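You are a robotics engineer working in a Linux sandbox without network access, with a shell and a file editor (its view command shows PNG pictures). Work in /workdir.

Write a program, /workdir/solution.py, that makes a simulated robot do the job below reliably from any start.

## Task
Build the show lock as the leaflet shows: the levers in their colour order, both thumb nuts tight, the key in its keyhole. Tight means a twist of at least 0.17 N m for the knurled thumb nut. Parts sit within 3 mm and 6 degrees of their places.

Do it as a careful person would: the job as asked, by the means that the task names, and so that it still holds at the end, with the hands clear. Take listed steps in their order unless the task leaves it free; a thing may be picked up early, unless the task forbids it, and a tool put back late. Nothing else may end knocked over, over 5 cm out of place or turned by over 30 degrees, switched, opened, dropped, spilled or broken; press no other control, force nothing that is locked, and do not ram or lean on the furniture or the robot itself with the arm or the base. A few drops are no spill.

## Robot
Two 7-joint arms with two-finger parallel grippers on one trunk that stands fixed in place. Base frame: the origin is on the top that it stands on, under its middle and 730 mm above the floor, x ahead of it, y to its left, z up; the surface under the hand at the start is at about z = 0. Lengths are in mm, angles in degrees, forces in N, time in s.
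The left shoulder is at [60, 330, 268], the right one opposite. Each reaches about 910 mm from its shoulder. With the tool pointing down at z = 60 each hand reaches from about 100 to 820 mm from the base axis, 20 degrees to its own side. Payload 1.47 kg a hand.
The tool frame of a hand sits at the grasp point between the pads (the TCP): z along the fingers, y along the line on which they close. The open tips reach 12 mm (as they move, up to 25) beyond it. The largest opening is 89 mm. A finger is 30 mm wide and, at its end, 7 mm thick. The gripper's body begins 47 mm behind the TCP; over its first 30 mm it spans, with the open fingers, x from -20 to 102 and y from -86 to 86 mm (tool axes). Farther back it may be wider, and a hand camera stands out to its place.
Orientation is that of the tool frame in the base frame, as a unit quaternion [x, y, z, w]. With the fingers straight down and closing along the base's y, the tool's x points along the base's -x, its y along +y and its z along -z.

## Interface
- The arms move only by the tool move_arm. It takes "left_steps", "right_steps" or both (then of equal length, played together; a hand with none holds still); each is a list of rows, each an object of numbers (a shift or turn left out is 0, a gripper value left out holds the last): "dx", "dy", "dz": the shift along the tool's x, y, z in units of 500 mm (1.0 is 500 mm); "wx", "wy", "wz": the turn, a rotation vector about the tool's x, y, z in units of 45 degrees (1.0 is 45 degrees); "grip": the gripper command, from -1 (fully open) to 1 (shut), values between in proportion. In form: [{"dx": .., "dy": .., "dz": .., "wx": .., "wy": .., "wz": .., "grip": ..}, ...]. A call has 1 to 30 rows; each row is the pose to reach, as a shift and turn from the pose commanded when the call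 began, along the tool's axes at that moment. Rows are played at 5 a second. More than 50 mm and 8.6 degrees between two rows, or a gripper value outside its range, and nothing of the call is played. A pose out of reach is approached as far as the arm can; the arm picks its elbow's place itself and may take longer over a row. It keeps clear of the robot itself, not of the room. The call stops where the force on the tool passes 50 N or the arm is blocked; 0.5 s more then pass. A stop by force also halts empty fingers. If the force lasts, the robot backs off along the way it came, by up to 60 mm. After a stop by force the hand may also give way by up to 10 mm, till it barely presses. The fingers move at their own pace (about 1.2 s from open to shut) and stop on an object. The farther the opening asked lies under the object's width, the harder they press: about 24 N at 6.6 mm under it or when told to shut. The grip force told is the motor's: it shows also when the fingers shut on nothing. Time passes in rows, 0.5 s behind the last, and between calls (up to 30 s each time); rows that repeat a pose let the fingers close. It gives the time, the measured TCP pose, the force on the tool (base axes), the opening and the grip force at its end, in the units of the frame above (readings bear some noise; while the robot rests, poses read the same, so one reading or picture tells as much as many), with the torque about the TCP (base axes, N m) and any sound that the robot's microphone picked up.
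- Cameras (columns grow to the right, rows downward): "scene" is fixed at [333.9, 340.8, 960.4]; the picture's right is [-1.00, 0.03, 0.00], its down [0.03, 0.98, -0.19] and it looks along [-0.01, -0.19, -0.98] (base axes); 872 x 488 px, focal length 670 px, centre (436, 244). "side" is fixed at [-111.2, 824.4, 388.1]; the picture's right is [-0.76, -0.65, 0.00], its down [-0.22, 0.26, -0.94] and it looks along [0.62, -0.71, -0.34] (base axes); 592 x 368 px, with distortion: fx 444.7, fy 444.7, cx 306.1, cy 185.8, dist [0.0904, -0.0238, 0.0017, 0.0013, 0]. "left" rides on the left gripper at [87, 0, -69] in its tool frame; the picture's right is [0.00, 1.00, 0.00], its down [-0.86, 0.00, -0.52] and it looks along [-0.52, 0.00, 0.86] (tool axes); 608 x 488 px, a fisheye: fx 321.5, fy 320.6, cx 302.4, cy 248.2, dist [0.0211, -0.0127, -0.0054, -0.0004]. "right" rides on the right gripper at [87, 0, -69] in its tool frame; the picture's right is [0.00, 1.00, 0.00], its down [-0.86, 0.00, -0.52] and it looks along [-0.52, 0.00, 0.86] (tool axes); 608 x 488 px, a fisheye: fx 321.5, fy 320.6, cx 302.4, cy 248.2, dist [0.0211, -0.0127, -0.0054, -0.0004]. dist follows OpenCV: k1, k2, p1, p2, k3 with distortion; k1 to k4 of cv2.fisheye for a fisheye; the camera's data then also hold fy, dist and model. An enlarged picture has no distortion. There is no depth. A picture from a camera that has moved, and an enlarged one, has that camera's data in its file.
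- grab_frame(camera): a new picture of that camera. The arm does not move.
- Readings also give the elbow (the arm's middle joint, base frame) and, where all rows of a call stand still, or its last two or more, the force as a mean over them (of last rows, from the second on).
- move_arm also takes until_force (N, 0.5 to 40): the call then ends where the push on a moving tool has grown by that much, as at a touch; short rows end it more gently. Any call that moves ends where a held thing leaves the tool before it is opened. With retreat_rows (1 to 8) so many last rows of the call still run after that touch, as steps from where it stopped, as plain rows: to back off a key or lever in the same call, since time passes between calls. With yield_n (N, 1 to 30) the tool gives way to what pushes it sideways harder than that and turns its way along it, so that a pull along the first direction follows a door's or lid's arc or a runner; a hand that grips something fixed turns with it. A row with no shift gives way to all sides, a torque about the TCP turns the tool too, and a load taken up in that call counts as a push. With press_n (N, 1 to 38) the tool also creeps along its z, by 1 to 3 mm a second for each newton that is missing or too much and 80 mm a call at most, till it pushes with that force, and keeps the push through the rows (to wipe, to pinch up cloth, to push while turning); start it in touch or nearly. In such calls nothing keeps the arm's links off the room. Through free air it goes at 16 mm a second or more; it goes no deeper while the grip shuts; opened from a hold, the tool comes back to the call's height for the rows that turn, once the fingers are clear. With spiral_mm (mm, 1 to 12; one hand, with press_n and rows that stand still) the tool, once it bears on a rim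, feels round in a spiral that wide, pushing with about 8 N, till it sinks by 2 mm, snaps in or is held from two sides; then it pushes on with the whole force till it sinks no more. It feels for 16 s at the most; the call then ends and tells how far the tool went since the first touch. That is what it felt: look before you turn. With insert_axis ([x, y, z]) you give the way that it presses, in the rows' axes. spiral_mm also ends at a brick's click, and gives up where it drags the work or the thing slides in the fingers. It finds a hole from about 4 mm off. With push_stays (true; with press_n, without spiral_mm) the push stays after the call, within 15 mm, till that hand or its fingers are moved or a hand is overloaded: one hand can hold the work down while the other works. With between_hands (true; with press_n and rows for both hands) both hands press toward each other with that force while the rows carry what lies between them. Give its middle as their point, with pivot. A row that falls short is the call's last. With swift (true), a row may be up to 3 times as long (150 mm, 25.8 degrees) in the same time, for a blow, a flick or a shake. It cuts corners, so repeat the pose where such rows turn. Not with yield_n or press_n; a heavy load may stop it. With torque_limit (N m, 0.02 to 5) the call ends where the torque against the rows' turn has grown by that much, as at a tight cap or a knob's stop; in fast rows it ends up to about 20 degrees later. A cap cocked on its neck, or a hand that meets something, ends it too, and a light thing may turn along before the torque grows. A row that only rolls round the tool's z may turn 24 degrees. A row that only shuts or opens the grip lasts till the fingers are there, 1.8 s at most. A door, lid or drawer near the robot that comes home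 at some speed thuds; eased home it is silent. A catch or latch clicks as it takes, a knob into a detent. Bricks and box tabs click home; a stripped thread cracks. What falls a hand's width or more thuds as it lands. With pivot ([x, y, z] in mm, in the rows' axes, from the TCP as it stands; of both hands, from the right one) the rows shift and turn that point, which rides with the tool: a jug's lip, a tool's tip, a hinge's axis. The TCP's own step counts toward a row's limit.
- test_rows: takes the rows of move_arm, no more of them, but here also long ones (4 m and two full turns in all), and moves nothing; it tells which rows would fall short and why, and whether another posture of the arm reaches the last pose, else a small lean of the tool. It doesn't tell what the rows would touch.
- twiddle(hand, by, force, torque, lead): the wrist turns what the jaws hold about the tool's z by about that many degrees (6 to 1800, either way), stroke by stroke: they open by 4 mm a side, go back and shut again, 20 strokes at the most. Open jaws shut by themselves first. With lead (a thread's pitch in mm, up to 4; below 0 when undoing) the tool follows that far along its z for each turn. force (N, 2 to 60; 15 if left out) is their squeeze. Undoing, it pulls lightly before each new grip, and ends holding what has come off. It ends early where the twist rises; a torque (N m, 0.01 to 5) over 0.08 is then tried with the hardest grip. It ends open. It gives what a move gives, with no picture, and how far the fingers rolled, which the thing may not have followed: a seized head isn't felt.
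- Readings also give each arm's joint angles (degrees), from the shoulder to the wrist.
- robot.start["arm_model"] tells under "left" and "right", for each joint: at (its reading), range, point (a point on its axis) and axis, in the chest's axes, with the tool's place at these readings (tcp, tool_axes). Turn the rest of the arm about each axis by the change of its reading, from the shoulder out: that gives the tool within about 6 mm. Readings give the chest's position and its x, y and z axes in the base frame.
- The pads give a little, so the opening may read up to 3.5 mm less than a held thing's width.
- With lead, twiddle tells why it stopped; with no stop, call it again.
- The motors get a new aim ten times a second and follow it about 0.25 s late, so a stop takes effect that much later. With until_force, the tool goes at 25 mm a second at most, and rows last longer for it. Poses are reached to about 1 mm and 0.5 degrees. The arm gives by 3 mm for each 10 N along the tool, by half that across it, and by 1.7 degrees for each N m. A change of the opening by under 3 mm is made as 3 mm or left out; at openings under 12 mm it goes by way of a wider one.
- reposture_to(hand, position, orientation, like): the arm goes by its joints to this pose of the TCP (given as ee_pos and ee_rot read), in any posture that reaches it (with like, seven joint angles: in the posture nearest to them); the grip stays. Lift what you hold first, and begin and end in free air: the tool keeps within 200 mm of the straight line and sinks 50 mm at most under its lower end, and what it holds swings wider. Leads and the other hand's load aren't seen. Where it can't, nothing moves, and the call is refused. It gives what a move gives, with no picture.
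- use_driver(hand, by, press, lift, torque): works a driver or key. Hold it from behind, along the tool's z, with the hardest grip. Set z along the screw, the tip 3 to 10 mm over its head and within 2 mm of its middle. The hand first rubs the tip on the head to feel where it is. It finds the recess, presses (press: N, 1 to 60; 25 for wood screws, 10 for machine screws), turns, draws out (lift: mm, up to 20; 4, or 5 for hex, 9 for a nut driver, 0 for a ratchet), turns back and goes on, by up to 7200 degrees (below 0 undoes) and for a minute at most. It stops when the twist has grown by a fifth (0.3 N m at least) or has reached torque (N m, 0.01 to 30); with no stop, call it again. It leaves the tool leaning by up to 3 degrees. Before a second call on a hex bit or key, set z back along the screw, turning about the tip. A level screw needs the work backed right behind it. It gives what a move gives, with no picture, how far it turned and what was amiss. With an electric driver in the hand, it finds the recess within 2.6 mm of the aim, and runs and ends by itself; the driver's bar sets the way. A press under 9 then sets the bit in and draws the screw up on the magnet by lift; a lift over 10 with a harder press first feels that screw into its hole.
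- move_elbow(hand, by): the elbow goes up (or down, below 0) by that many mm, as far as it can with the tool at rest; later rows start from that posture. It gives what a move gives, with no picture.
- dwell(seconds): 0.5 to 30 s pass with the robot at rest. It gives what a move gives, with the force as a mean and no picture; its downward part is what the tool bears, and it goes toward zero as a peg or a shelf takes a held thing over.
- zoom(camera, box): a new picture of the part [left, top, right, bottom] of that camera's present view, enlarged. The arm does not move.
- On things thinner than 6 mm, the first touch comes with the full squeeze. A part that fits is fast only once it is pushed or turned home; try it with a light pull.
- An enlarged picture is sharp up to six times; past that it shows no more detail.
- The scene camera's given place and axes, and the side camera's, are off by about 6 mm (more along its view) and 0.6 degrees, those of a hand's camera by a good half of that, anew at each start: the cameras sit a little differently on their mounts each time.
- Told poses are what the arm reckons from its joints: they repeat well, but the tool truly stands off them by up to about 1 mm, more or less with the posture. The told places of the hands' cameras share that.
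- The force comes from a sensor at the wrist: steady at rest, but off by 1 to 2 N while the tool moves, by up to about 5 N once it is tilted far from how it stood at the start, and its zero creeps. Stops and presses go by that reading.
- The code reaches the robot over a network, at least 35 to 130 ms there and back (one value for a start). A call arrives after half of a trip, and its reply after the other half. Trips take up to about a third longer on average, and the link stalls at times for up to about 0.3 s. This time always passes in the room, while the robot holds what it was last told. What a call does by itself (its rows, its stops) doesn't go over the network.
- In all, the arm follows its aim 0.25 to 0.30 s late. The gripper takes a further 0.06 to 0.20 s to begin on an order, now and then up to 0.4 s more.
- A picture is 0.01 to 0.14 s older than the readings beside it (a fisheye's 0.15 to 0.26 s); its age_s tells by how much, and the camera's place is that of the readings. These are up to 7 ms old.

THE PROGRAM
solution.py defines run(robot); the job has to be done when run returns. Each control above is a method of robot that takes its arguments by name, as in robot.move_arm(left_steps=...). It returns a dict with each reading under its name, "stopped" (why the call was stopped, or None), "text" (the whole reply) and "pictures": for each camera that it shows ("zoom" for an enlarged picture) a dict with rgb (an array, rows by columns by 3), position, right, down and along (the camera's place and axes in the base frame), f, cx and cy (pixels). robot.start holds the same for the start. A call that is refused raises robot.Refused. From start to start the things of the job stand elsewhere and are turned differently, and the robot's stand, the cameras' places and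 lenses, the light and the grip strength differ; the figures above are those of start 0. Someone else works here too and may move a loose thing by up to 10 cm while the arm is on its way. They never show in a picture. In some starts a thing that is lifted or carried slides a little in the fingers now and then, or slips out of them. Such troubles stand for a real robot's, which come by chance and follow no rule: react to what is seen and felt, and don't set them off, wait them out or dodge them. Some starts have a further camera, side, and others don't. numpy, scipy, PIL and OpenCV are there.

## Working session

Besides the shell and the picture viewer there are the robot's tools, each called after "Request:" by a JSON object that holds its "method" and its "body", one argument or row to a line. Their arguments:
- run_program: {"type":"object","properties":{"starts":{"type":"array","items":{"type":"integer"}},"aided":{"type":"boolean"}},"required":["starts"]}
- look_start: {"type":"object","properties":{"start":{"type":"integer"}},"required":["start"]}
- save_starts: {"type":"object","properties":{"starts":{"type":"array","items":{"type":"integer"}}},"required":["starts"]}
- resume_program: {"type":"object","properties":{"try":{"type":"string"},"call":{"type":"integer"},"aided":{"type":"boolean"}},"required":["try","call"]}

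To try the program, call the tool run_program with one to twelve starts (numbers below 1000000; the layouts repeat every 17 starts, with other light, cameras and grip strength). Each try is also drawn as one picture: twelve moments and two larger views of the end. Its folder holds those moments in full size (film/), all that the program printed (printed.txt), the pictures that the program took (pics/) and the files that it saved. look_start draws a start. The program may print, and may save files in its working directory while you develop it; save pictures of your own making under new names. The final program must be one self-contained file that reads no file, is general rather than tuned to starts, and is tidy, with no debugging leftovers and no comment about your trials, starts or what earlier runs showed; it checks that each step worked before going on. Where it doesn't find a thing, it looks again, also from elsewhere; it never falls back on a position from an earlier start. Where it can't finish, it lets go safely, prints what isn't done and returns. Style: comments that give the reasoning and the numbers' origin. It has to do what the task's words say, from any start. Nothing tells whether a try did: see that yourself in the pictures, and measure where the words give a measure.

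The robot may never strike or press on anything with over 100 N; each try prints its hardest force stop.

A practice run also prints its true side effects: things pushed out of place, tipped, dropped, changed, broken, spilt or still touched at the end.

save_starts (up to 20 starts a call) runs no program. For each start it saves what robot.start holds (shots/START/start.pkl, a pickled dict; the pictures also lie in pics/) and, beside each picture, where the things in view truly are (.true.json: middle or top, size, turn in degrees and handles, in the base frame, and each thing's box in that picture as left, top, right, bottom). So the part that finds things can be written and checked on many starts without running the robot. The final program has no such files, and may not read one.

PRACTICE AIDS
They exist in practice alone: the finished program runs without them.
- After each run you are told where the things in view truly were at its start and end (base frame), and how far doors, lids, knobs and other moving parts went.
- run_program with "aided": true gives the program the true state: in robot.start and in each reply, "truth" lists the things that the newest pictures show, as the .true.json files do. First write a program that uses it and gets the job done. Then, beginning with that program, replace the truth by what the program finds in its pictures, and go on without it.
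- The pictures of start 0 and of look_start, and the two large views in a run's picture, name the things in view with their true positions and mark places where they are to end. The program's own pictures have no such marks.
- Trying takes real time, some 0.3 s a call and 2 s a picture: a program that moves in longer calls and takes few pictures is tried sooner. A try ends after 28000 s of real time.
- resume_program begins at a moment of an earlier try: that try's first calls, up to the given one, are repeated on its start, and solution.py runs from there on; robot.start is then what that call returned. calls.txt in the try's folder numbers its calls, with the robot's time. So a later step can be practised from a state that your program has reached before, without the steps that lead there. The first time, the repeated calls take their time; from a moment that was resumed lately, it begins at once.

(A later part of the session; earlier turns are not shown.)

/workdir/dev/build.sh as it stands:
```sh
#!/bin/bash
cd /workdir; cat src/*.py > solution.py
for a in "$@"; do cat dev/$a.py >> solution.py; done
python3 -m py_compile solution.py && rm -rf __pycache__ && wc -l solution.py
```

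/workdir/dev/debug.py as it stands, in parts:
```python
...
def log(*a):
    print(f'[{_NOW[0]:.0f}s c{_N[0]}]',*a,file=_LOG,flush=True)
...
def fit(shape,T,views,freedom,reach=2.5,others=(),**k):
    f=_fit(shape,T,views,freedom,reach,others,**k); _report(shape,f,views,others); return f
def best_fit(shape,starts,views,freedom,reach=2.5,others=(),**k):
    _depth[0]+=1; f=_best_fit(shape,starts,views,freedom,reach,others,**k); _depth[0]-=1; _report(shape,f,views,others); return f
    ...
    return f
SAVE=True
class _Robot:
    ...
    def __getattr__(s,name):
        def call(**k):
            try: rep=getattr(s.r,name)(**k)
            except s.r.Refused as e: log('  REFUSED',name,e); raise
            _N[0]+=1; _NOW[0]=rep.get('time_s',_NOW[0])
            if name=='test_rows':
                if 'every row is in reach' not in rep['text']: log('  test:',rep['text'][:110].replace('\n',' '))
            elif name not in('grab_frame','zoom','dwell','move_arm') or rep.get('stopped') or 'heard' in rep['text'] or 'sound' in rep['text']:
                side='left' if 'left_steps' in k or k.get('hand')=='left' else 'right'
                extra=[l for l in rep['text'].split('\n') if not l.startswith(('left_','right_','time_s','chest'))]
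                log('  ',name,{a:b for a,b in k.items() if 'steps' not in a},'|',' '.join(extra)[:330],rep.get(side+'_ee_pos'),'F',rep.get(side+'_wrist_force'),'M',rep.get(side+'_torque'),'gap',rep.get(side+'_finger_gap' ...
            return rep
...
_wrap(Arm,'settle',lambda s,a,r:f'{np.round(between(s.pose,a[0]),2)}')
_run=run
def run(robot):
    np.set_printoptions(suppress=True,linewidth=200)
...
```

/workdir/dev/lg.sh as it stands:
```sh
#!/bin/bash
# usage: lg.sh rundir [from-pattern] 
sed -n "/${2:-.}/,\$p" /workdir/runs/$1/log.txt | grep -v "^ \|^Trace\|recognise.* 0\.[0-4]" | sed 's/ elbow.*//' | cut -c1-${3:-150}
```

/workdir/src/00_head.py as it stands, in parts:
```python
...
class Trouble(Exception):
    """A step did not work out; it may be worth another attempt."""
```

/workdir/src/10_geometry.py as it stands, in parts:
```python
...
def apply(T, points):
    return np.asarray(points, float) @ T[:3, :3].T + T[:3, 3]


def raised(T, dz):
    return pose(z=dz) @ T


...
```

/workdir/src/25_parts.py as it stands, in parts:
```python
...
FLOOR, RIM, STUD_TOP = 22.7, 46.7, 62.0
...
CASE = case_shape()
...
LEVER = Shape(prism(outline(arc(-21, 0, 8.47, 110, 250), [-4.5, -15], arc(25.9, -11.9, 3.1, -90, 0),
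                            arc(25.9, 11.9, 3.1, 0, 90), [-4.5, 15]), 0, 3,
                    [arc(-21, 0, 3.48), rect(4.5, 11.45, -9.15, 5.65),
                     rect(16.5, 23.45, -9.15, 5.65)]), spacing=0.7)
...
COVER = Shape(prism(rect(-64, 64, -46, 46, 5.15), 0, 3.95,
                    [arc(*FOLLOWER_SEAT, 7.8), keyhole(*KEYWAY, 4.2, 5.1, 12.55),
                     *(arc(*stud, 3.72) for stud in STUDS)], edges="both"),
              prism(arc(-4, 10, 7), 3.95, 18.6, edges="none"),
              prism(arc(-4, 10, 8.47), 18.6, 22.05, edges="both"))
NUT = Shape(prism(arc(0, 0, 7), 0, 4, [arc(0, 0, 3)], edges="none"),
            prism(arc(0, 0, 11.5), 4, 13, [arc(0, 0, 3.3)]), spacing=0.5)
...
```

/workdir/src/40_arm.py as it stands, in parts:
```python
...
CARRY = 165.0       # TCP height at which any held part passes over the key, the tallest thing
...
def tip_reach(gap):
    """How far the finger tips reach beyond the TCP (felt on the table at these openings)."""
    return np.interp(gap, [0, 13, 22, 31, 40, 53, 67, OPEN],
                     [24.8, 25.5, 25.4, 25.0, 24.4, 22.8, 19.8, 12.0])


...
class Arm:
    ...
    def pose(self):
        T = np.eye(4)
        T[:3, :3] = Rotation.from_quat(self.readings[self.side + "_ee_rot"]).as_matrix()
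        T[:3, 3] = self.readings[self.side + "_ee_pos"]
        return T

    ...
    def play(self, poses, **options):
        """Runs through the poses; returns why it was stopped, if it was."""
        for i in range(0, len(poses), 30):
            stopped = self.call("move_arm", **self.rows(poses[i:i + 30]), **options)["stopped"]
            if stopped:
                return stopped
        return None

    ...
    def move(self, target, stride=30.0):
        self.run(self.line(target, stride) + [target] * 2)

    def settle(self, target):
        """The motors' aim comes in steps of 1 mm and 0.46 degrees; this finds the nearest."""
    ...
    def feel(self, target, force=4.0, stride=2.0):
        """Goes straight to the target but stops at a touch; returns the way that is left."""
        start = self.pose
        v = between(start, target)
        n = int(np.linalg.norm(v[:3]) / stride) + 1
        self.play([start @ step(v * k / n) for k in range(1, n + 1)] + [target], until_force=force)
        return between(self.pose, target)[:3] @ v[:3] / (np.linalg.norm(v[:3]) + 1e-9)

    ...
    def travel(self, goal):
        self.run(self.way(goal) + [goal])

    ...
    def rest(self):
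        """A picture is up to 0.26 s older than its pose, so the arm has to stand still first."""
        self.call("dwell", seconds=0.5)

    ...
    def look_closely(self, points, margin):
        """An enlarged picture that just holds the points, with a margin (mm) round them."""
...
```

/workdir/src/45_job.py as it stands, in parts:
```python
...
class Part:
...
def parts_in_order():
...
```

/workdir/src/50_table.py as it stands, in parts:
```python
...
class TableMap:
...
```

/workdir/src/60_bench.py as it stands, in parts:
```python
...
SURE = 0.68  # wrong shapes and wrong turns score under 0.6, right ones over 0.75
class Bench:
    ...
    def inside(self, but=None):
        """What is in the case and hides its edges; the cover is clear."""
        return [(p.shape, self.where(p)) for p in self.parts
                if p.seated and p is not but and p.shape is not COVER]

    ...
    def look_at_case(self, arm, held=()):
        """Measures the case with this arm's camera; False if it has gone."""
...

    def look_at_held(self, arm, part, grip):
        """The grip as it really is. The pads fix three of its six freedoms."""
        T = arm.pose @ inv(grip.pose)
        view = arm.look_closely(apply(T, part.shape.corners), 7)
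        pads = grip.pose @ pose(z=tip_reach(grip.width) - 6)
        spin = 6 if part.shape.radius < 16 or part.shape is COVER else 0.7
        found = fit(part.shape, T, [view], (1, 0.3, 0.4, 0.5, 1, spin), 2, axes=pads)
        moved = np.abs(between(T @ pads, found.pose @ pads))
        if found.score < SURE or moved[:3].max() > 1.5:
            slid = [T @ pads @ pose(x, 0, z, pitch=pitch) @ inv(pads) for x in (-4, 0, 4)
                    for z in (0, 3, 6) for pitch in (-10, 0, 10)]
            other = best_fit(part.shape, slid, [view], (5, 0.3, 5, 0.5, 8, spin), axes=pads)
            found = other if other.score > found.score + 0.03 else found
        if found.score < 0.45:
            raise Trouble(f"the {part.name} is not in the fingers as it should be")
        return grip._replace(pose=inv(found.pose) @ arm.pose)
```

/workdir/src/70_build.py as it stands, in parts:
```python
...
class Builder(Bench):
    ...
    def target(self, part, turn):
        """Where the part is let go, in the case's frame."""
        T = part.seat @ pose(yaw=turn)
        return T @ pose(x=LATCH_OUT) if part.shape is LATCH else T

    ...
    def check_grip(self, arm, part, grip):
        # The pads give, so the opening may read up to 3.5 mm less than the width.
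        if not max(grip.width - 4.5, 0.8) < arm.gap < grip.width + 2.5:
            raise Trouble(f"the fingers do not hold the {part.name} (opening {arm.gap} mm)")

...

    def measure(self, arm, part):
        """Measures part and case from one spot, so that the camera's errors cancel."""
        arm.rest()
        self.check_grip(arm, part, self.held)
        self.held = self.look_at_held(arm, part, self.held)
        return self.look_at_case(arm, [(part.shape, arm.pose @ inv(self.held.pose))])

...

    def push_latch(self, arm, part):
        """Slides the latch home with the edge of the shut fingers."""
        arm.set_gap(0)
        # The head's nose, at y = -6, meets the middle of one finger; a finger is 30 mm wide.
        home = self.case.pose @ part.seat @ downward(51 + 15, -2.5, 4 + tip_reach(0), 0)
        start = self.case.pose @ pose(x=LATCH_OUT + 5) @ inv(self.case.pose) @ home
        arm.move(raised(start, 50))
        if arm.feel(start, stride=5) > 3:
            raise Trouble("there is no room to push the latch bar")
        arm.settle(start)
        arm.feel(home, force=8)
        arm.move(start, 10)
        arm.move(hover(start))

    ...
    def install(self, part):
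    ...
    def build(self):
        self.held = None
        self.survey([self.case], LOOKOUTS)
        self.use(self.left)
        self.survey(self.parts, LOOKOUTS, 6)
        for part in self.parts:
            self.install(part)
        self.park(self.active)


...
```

View /workdir/m.png

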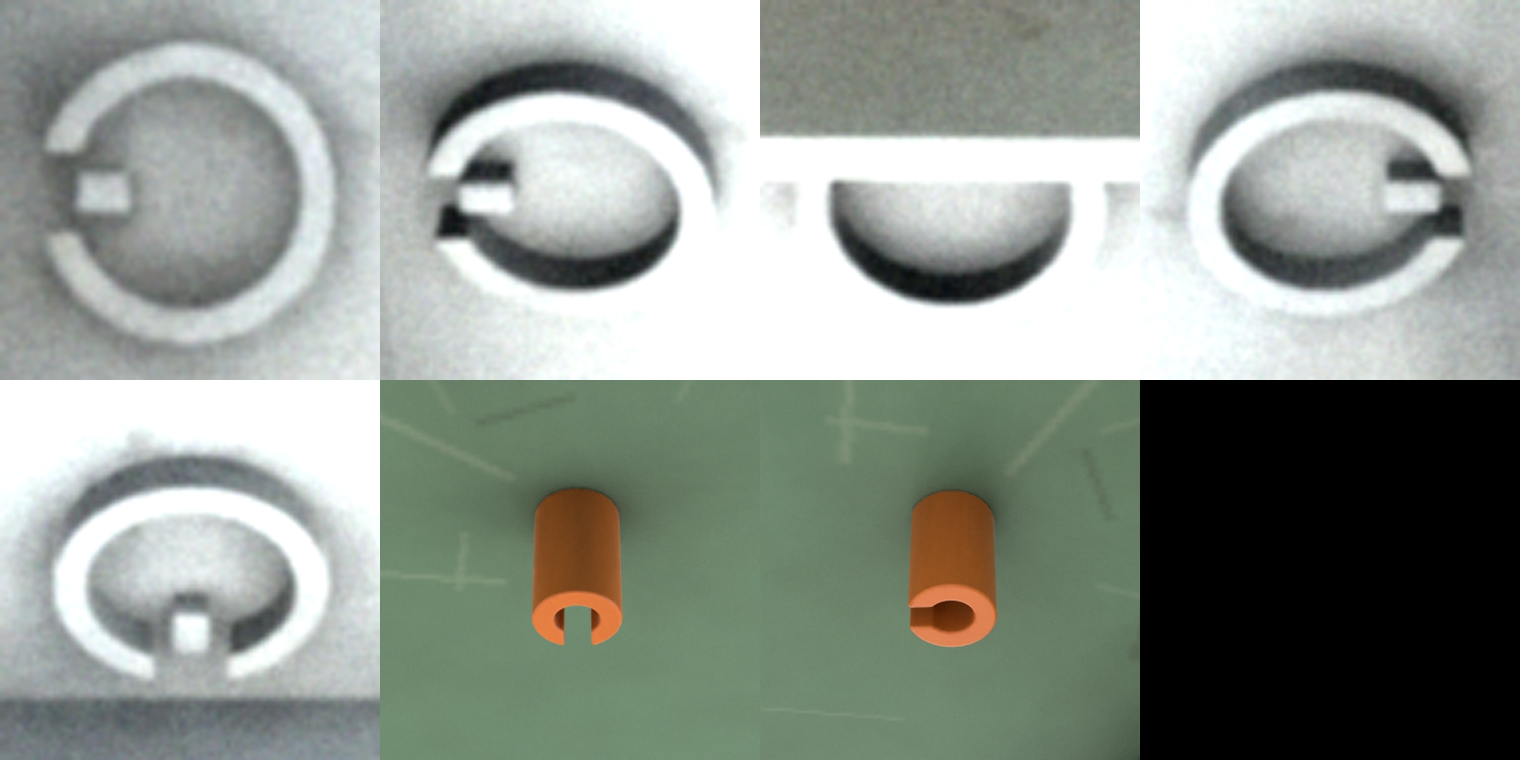

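```bash
cd /workdir && cat > dev/edit.py <<'E'
def sub(f,a,b,n=1):
    f='/workdir/'+f; s=open(f).read(); assert a in s,(f,a[:60]); open(f,'w').write(s.replace(a,b) if n==0 else s.replace(a,b,n))
def between(f,a,b,new):
    f='/workdir/'+f; s=open(f).read(); i=s.index(a); j=s.index(b,i) if b else len(s); open(f,'w').write(s[:i]+new+s[j:])
E
python3 - <<'E'
exec(open('/workdir/dev/edit.py').read())
f='src/60_bench.py'
between(f,'    def look_at_held',None,'''    def look_at_held(self, arm, part, grip):
        """The grip as it really is. The pads fix three of its six freedoms."""
        T = arm.pose @ inv(grip.pose)
        view = arm.look_closely(apply(T, part.shape.corners), 7)
        pads = grip.pose @ pose(z=tip_reach(grip.width) - 6)
        spin = 6 if part.shape.radius < 16 or part.shape is COVER else 0.7
        options = dict(others=[(CASE, self.case.pose)] + self.inside(), axes=pads)
        found = fit(part.shape, T, [view], (1, 0.5, 0.4, 0.5, 1, spin), 2, **options)
        if found.score < SURE or np.abs(between(T @ pads, found.pose @ pads))[:3].max() > 1.5:
            slid = [T @ pads @ pose(x, 0, z, pitch=pitch) @ inv(pads) for x in (-4, 0, 4)
                    for z in (0, 3, 6) for pitch in (-10, 0, 10)]
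            other = best_fit(part.shape, slid, [view], (5, 0.5, 5, 0.5, 8, spin), **options)
            found = other if other.score > found.score + 0.03 else found
        if found.score < 0.45:
            raise Trouble(f"the {part.name} is not in the fingers as it should be")
        return grip._replace(pose=inv(found.pose) @ arm.pose)


''')
f='src/70_build.py'
between(f,'    def measure','    def push_latch','''    def measure(self, arm, part, slack):
        """Measures part and case from one spot, so that the camera's errors cancel.

        Low in the case less of the part shows, so there a change within slack counts as none.
        """
        arm.rest()
        self.check_grip(arm, part, self.held)
        seen = self.look_at_held(arm, part, self.held)
        corners = part.shape.corners
        if np.abs(apply(self.held.pose @ inv(seen.pose), corners) - corners).max() > slack:
            self.held = seen
        return self.look_at_case(arm, [(part.shape, arm.pose @ inv(self.held.pose))])

    def insert(self, arm, part, target):
        """Lowers the held part into the case until it is down at its place."""
        def tool(height):
            return self.case.pose @ raised(target, height) @ self.held.pose

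        def down():
            return (arm.pose - tool(0))[2, 3] < max(end, 0) + 1.2

        above = part.entry - target[2, 3]
        # A lever is let go 2 mm high, before the fingers reach the one below it.
        end = {LEVER: 2.0, NUT: STUD_TOP - 8 - target[2, 3]}.get(part.shape, -1.0)
        arm.travel(tool(max(above + 45, CARRY - 20 - tool(0)[2, 3])))
        if not self.measure(arm, part, 0):
            raise Trouble("the case is not where it was")
        arm.move(tool(above + 15))
        for attempt in range(3):
            arm.feel(tool(above), stride=4)
            self.measure(arm, part, 0.3 if attempt else 1.0)
            arm.settle(tool(above))
            arm.feel(raised(arm.pose, (tool(end) - arm.pose)[2, 3]))
            if not down() and part.shape.radius < 16 and part.shape is not NUT:
                arm.play([arm.pose] * 2, press_n=8, spiral_mm=3)
            if part.shape is NUT or down():
                return
            arm.move(raised(arm.pose, (tool(above + 3) - arm.pose)[2, 3]), 10)
        raise Trouble(f"the {part.name} does not go in")

''')
sub(f,'''        for part in self.parts:
            self.install(part)
''','''        self.assemble()

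    def assemble(self):
        for part in self.parts:
            if not part.seated:
                self.install(part)
''')
sub('dev/debug.py','''_run=run
''','''def _state(s):
    return dict(arms={a.side:{k:v for k,v in vars(a).items() if k not in('robot','readings')} for a in (s.left,s.right)},readings=s.left.readings,
        case=s.case.pose,parts=[(p.pose,p.seated) for p in s.parts],block=s.block,map=vars(s.map),active=s.active.side)
_install=Builder.install
def _inst(s,part):
    st=_state(s); st['readings']={k:v for k,v in st['readings'].items() if k.startswith(('left_','right_'))}; st['map']={k:v for k,v in st['map'].items() if k!='grid'}
    st['arms']={a:{**d,'lens':{**d['lens'],'rgb':np.zeros_like(d['lens']['rgb'])}} for a,d in st['arms'].items()}
    import zlib; open(f'state_{_N[0]}_{part.name.split()[0]}.pkl','wb').write(zlib.compress(pickle.dumps(st))); return _install(s,part)
Builder.install=_inst
def resume(robot,blob,call):
    import zlib,base64
    st=pickle.loads(zlib.decompress(base64.b64decode(blob))); _N[0]=call
    b=Builder.__new__(Builder); rd=st['readings']
    for side in ('left','right'):
        a=Arm.__new__(Arm); vars(a).update(st['arms'][side]); a.robot=robot; a.readings=rd; setattr(b,side,a)
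    b.active=getattr(b,st['active']); b.case=Part("case",CASE,"black",(7000,19000)); b.case.pose=st['case']; b.parts=parts_in_order(); b.block=st['block']; b.held=None
    for p,(T,sd) in zip(b.parts,st['parts']): p.pose,p.seated=T,sd
    b.map=TableMap([]); vars(b.map).update(st['map']); b.left.rest()
    return b
_run=run
''')
sub('dev/debug.py',"if not l.startswith(('left_','right_','time_s','chest'))]","if not l.startswith(('left_','right_','time_s','chest','left joints','right joints'))]")
sub('dev/debug.py',"or rep.get('stopped') or","or rep.get('stopped') or 'spiral_mm' in k or")
sub('dev/debug.py',"SAVE=True","SAVE=False")
E
cat > dev/mkres.py <<'E'
# usage: mkres.py rundir partname  -> dev/res.py ; build with: dev/build.sh debug res
import sys,glob,base64
f=sorted(glob.glob(f'/workdir/runs/{sys.argv[1]}/state_*_{sys.argv[2]}.pkl'),key=lambda f:int(f.split('_')[-2]))[int(sys.argv[3]) if len(sys.argv)>3 else 0]; call=int(f.split('_')[-2])
open('/workdir/dev/res.py','w').write(f"\n_BLOB={base64.b64encode(open(f,'rb').read())!r}\ndef _run(robot):\n    resume(robot,_BLOB,{call}+1).assemble()\n"); print('resume at call',call)
E
dev/build.sh debug
```

```text
1385 solution.py
```

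Request:
{"method": "run_program", "body": {
  "starts": [11],
  "aided": true
}}

```text
start 11: the program ran to its end; ended at 337 s after 240 calls; force stops 1, the hardest at 66 N; side effects: none; picture: runs/012_start11/film.png
truly, at the start (base frame, mm): show lock case middle [355.0, 130.0, 31.0], turned 90.0 degrees; lock bolt middle [203.0, -6.0, 10.0], turned 99.0 degrees; red lock lever middle [478.0, 215.0, 20.0], turned 0.0 degrees; blue lock lever middle [478.0, 111.0, 20.0], turned 0.0 degrees; gold lock lever middle [478.0, 7.0, 20.0], turned 0.0 degrees; green lock lever middle [478.0, 163.0, 20.0], turned 0.0 degrees; purple lock lever middle [478.0, 59.0, 20.0], turned 0.0 degrees; pivot collar middle [139.0, 90.0, 21.0], turned -122.0 degrees; latch bar middle [293.0, 307.0, 10.0], turned 69.0 degrees; handle follower middle [265.0, -164.0, 16.0], turned 115.0 degrees; keyway sleeve middle [275.0, -42.0, 12.0], turned -8.0 degrees; clear lock cover middle [413.0, -75.0, 30.0], turned 50.0 degrees; show lock key middle [437.0, 320.0, 45.0], turned -119.0 degrees; knurled thumb nut middle [193.0, 110.0, 7.0], turned -60.0 degrees; knurled thumb nut middle [362.0, 257.0, 7.0], turned -20.0 degrees; key block middle [434.0, 321.0, 15.0], turned -119.0 degrees
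truly, at the end (base frame, mm): show lock case middle [356.0, 130.0, 31.0], turned 90.0 degrees; lock bolt middle [354.0, 151.0, 33.0], turned 90.0 degrees; red lock lever middle [354.0, 129.0, 28.0], turned 90.0 degrees; blue lock lever middle [478.0, 111.0, 20.0], turned 0.0 degrees; gold lock lever middle [478.0, 7.0, 20.0], turned 0.0 degrees; green lock lever middle [478.0, 163.0, 20.0], turned 0.0 degrees; purple lock lever middle [478.0, 59.0, 20.0], turned 0.0 degrees; pivot collar middle [139.0, 90.0, 21.0], turned -122.0 degrees; latch bar middle [322.0, 155.0, 33.0], turned 89.0 degrees; handle follower middle [330.0, 84.0, 39.0], turned 94.0 degrees; keyway sleeve middle [383.0, 132.0, 35.0], turned 90.0 degrees; clear lock cover middle [413.0, -75.0, 30.0], turned 50.0 degrees; show lock key middle [437.0, 320.0, 45.0], turned -119.0 degrees; knurled thumb nut middle [193.0, 110.0, 7.0], turned -60.0 degrees; knurled thumb nut middle [362.0, 257.0, 7.0], turned -20.0 degrees; lever rack middle [479.0, 111.0, 9.0], turned -90.0 degrees
latch bar left [ 0.09  0.22  0.06  0.14  0.19 -1.04]
bolt left [-1.06  0.1  -0.8   0.5  -0.64 -0.25]
sleeve left [-0.14 -0.21 -0.21  0.11 -0.12 -0.39]
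follower left [ 0.1  -0.34  0.11 -0.19 -0.25  3.54]
red lever left [ 0.24  0.11  0.23 -0.01  0.01 -0.17]
                   ~~~~~~~~^^^^^^^^
  File "solution.py", line 1263, in install
    arm, grip, target = self.plan(part)
                        ~~~~~~~~~^^^^^^
  File "solution.py", line 1348, in g
    try: r=f(self,*a,**k)
           ~^^^^^^^^^^^^^
  File "solution.py", line 1127, in plan
    raise Trouble(f"no arm can get at the {part.name}")
<run_path>.Trouble: no arm can get at the blue lever

real 307 s, cpu 22
```

```bash
cd /workdir && dev/lg.sh 012_start11 "plan === sleeve" 230 | grep -v "settle\|fit CASE\|travel" | sed 's/the commanded pose now lies.*got//; s/the force on the tool changed by as much as was asked/TOUCH/' | head -70
```

```text
[198s c147] plan === sleeve (275.3,-42.0,-0.2 y-8.6 l0.2) left pick [-60. 428.  38. -39.   0.   0.  -0.] place [-32. 375.  61.  32.]
[206s c151]   fit SLEEVE 0.98 n264 (275.3,-41.2,-0.5 y-8.1 l0.2)
[211s c153] feel left -0.42 off [ 0.47 -0.31 -0.42  0.16 -0.13 -0.05] F [0.1, -0.2, 0.6]
[224s c159]   fit SLEEVE 0.89 n244 (382.6,134.9,106.5 y90.5 l0.2)
[224s c159] look_at_held sleeve change [-0.33 -1.16  0.05  0.08 -0.14 -0.9 ] gap 14.8
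[227s c162] feel left 0.19 off [ 0.38 -0.15  0.18  0.15  0.05  0.13] F [0.0, 0.0, 0.8]
[228s c164]   fit SLEEVE 0.87 n197 (382.1,133.1,30.0 y88.6 l1.2)
[228s c164] look_at_held sleeve change [-0.42 -0.58  0.08 -0.41  1.    1.46] gap 14.8
[230s c166] feel left 0.87 off [-0.   -0.3   0.87  0.    0.11 -0.  ] F [-1.0, 0.6, 3.3]
[236s c171]   fit SLEEVE 0.97 n216 (382.4,132.9,22.6 y89.5 l0.1)
[236s c173] plan === follower (265.7,-163.7,0.1 y114.9 l0.1) left pick [-67. 535.  51. -18.  -0.  -0.  -0.] place [-42. 363.  74. -68.]
[243s c177]   fit FOLLOWER 0.98 n360 (265.7,-164.1,-0.0 y114.7 l0.1)
[248s c179] feel left 0.03 off [-0.5   0.37  0.03 -0.34 -0.12  0.04] F [0.0, -0.1, 0.6]
[259s c186]   fit FOLLOWER 0.79 n268 (329.9,86.9,94.2 y90.5 l0.3)
[259s c186] look_at_held follower change [-0.29  0.2  -0.08 -0.17  0.34 -0.64] gap 14.0
[263s c189] feel left -0.47 off [-0.15  0.1  -0.47 -0.24  0.23 -0.06] F [0.2, -0.2, 0.4]
[264s c191]   fit FOLLOWER 0.75 n255 (329.2,85.7,29.4 y90.2 l0.4)
[264s c191] look_at_held follower change [-0.02  0.31 -0.2  -0.11 -0.05 -0.21] gap 14.0
[270s c197]    move_arm {'until_force': 4.0} | stopped in row 5 (left hand): TOUCH;  [329.0, 85.3, 77.0] F 
[270s c197] feel left 4.24 off [-0.54  0.44  4.25  0.   -0.    0.  ] F [-0.1, -0.1, 0.3]
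[282s c198]    move_arm {'press_n': 8, 'spiral_mm': 3} | the left tool went since the first touch: [1.4, -3.2, -1.5] stops so far: 1, the hardest at 66 N stopped in row 2 (left hand): the force on the tool passed its limit at 66 N
[287s c203]   fit FOLLOWER 0.97 n358 (330.6,84.4,23.0 y94.1 l0.3)
[287s c205] plan === red lever (478.0,216.4,18.4 y0.2 l0.2) left pick [ -14.  459.   42. -166.    0.   -0.    0.] place [-31. 342.  50. -59.]
[295s c209]   fit LEVER 0.90 n378 (477.6,215.9,18.2 y0.2 l0.1)
[299s c211] feel left 0.50 off [-0.18 -0.95  0.51  0.04 -0.08  0.19] F [0.0, -0.3, 0.8]
[314s c219]   fit LEVER 0.80 n333 (353.5,128.4,121.0 y90.6 l0.4)
[314s c219] look_at_held red lever change [-0.45 -0.05  0.    0.04  0.39 -0.26] gap 30.0
[317s c222] feel left 0.18 off [-1.09  0.46  0.23  0.06  0.21  0.19] F [-0.2, -0.2, 0.7]
[318s c224]   fit LEVER 0.88 n331 (354.6,127.9,50.0 y90.6 l0.3)
[318s c224] look_at_held red lever change [-0.19  0.06 -0.03 -0.   -0.12  0.04] gap 30.0
[323s c228]    move_arm {'until_force': 4.0} | stops so far: 1, the hardest at 66 N stopped in row 11 (left hand): TOUCH; the commanded pose now lies on the row's line, as far along 
[323s c228] feel left 4.80 off [-0.04  0.09  4.8  -0.    0.   -0.16] F [-0.3, -0.8, 0.3]
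[326s c230] feel left 0.22 off [-0.05 -0.49  0.35  0.07  0.2   0.03] F [-0.1, 0.1, 0.5]
[327s c232]   fit LEVER 0.89 n333 (353.7,128.6,49.6 y90.2 l1.9)
[327s c232] look_at_held red lever change [ 0.9  -0.04 -0.1   0.03 -1.82  0.22] gap 30.0
[332s c235] feel left -0.70 off [ 0.02  0.1  -0.7   0.16  0.    0.  ] F [0.0, 0.0, 0.8]
[337s c240]   fit LEVER 0.89 n343 (354.1,129.4,26.2 y90.3 l0.2)
[337s c240] plan TROUBLE no arm can get at the blue lever
[337s c240] Traceback (most recent call last):
<run_path>.Trouble: no arm can get at the blue lever
```

```bash
cd /workdir && ls -la . src dev runs && wc -l src/*.py
```

```text
.:
total 8212
drwxr-xr-x  8 agent agent    4096 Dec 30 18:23 .
drwxr-xr-x 22 root  root     4096 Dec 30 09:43 ..
drwxr-xr-x  2 agent agent    4096 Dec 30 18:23 dev
-rw-r--r--  1 agent agent  842132 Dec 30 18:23 m.png
-rw-r--r--  1 agent agent 2396946 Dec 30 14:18 m0.png
-rw-r--r--  1 agent agent 2211084 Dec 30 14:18 m1.png
-rw-r--r--  1 agent agent 2845784 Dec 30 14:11 m2.png
drwxr-xr-x  2 agent agent    4096 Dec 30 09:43 pics
drwxr-xr-x 17 agent agent    4096 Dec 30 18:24 runs
drwxr-xr-x 19 agent agent    4096 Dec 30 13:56 shots
-rw-r--r--  1 agent agent   67003 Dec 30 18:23 solution.py
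drwxr-xr-x  2 agent agent    4096 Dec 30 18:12 src
drwxr-xr-x  3 agent agent    4096 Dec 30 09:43 start0

dev:
total 1424
drwxr-xr-x 2 agent agent    4096 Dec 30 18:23 .
drwxr-xr-x 8 agent agent    4096 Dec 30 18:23 ..
-rw-r--r-- 1 agent agent 1353926 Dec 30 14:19 above.png
-rwxr-xr-x 1 agent agent     182 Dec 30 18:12 build.sh
-rw-r--r-- 1 agent agent    2689 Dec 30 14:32 d_case.py
-rw-r--r-- 1 agent agent    3215 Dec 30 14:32 d_parts.py
-rw-r--r-- 1 agent agent    5014 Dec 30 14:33 d_parts2.py
-rw-r--r-- 1 agent agent    5634 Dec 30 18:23 debug.py
-rw-r--r-- 1 agent agent    2652 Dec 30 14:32 dims.py
-rw-r--r-- 1 agent agent     294 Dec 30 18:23 edit.py
-rw-r--r-- 1 agent agent    1009 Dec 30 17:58 env.py
-rw-r--r-- 1 agent agent     278 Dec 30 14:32 fix0.pkl
-rw-r--r-- 1 agent agent    1740 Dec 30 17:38 gather.py
-rwxr-xr-x 1 agent agent     184 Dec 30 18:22 lg.sh
-rw-r--r-- 1 agent agent     481 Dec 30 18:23 mkres.py
-rw-r--r-- 1 agent agent     595 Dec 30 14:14 mont.py
-rw-r--r-- 1 agent agent    1447 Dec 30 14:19 ortho.py
-rw-r--r-- 1 agent agent     888 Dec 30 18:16 p_fine.py
-rw-r--r-- 1 agent agent    3710 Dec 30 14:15 probe_lib.py
-rw-r--r-- 1 agent agent    1360 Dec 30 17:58 t_col.py
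-rw-r--r-- 1 agent agent     644 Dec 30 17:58 t_lab.py
-rw-r--r-- 1 agent agent     793 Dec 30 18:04 t_p2.py
-rw-r--r-- 1 agent agent    1230 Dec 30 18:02 t_patch.py
-rw-r--r-- 1 agent agent     793 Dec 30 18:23 t_ring.py

runs:
total 68
drwxr-xr-x 17 agent agent 4096 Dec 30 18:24 .
drwxr-xr-x  8 agent agent 4096 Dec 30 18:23 ..
drwxr-xr-x  4 agent agent 4096 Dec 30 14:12 002_start0
drwxr-xr-x  4 agent agent 4096 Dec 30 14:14 003_start0
drwxr-xr-x  4 agent agent 4096 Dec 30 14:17 004_start0
drwxr-xr-x  4 agent agent 4096 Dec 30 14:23 005_start0
drwxr-xr-x  4 agent agent 4096 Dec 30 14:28 006_start0
drwxr-xr-x  4 agent agent 4096 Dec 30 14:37 007_start1
drwxr-xr-x  4 agent agent 4096 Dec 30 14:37 007_start15
drwxr-xr-x  4 agent agent 4096 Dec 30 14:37 007_start6
drwxr-xr-x  4 agent agent 4096 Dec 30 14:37 007_start9
drwxr-xr-x  4 agent agent 4096 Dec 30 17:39 008_start18
drwxr-xr-x  4 agent agent 4096 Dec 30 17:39 008_start30
drwxr-xr-x  4 agent agent 4096 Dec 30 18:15 009_start11
drwxr-xr-x  4 agent agent 4096 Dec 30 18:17 010_start11
drwxr-xr-x  4 agent agent 4096 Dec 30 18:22 011_start11
drwxr-xr-x  4 agent agent 4096 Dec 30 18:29 012_start11

src:
total 100
drwxr-xr-x 2 agent agent  4096 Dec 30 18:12 .
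drwxr-xr-x 8 agent agent  4096 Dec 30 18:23 ..
-rw-r--r-- 1 agent agent   887 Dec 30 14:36 00_head.py
-rw-r--r-- 1 agent agent  1441 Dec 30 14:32 10_geometry.py
-rw-r--r-- 1 agent agent  4683 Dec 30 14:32 20_shapes.py
-rw-r--r-- 1 agent agent  4116 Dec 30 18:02 25_parts.py
-rw-r--r-- 1 agent agent  8637 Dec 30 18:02 30_vision.py
-rw-r--r-- 1 agent agent  1339 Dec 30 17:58 35_colour.py
-rw-r--r-- 1 agent agent 10358 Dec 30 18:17 40_arm.py
-rw-r--r-- 1 agent agent  4145 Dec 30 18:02 45_job.py
-rw-r--r-- 1 agent agent  6332 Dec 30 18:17 50_table.py
-rw-r--r-- 1 agent agent  8961 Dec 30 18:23 60_bench.py
-rw-r--r-- 1 agent agent 10470 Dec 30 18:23 70_build.py
   24 src/00_head.py
   51 src/10_geometry.py
  100 src/20_shapes.py
   66 src/25_parts.py
  174 src/30_vision.py
   33 src/35_colour.py
  230 src/40_arm.py
   75 src/45_job.py
  131 src/50_table.py
  179 src/60_bench.py
  237 src/70_build.py
 1300 total
```

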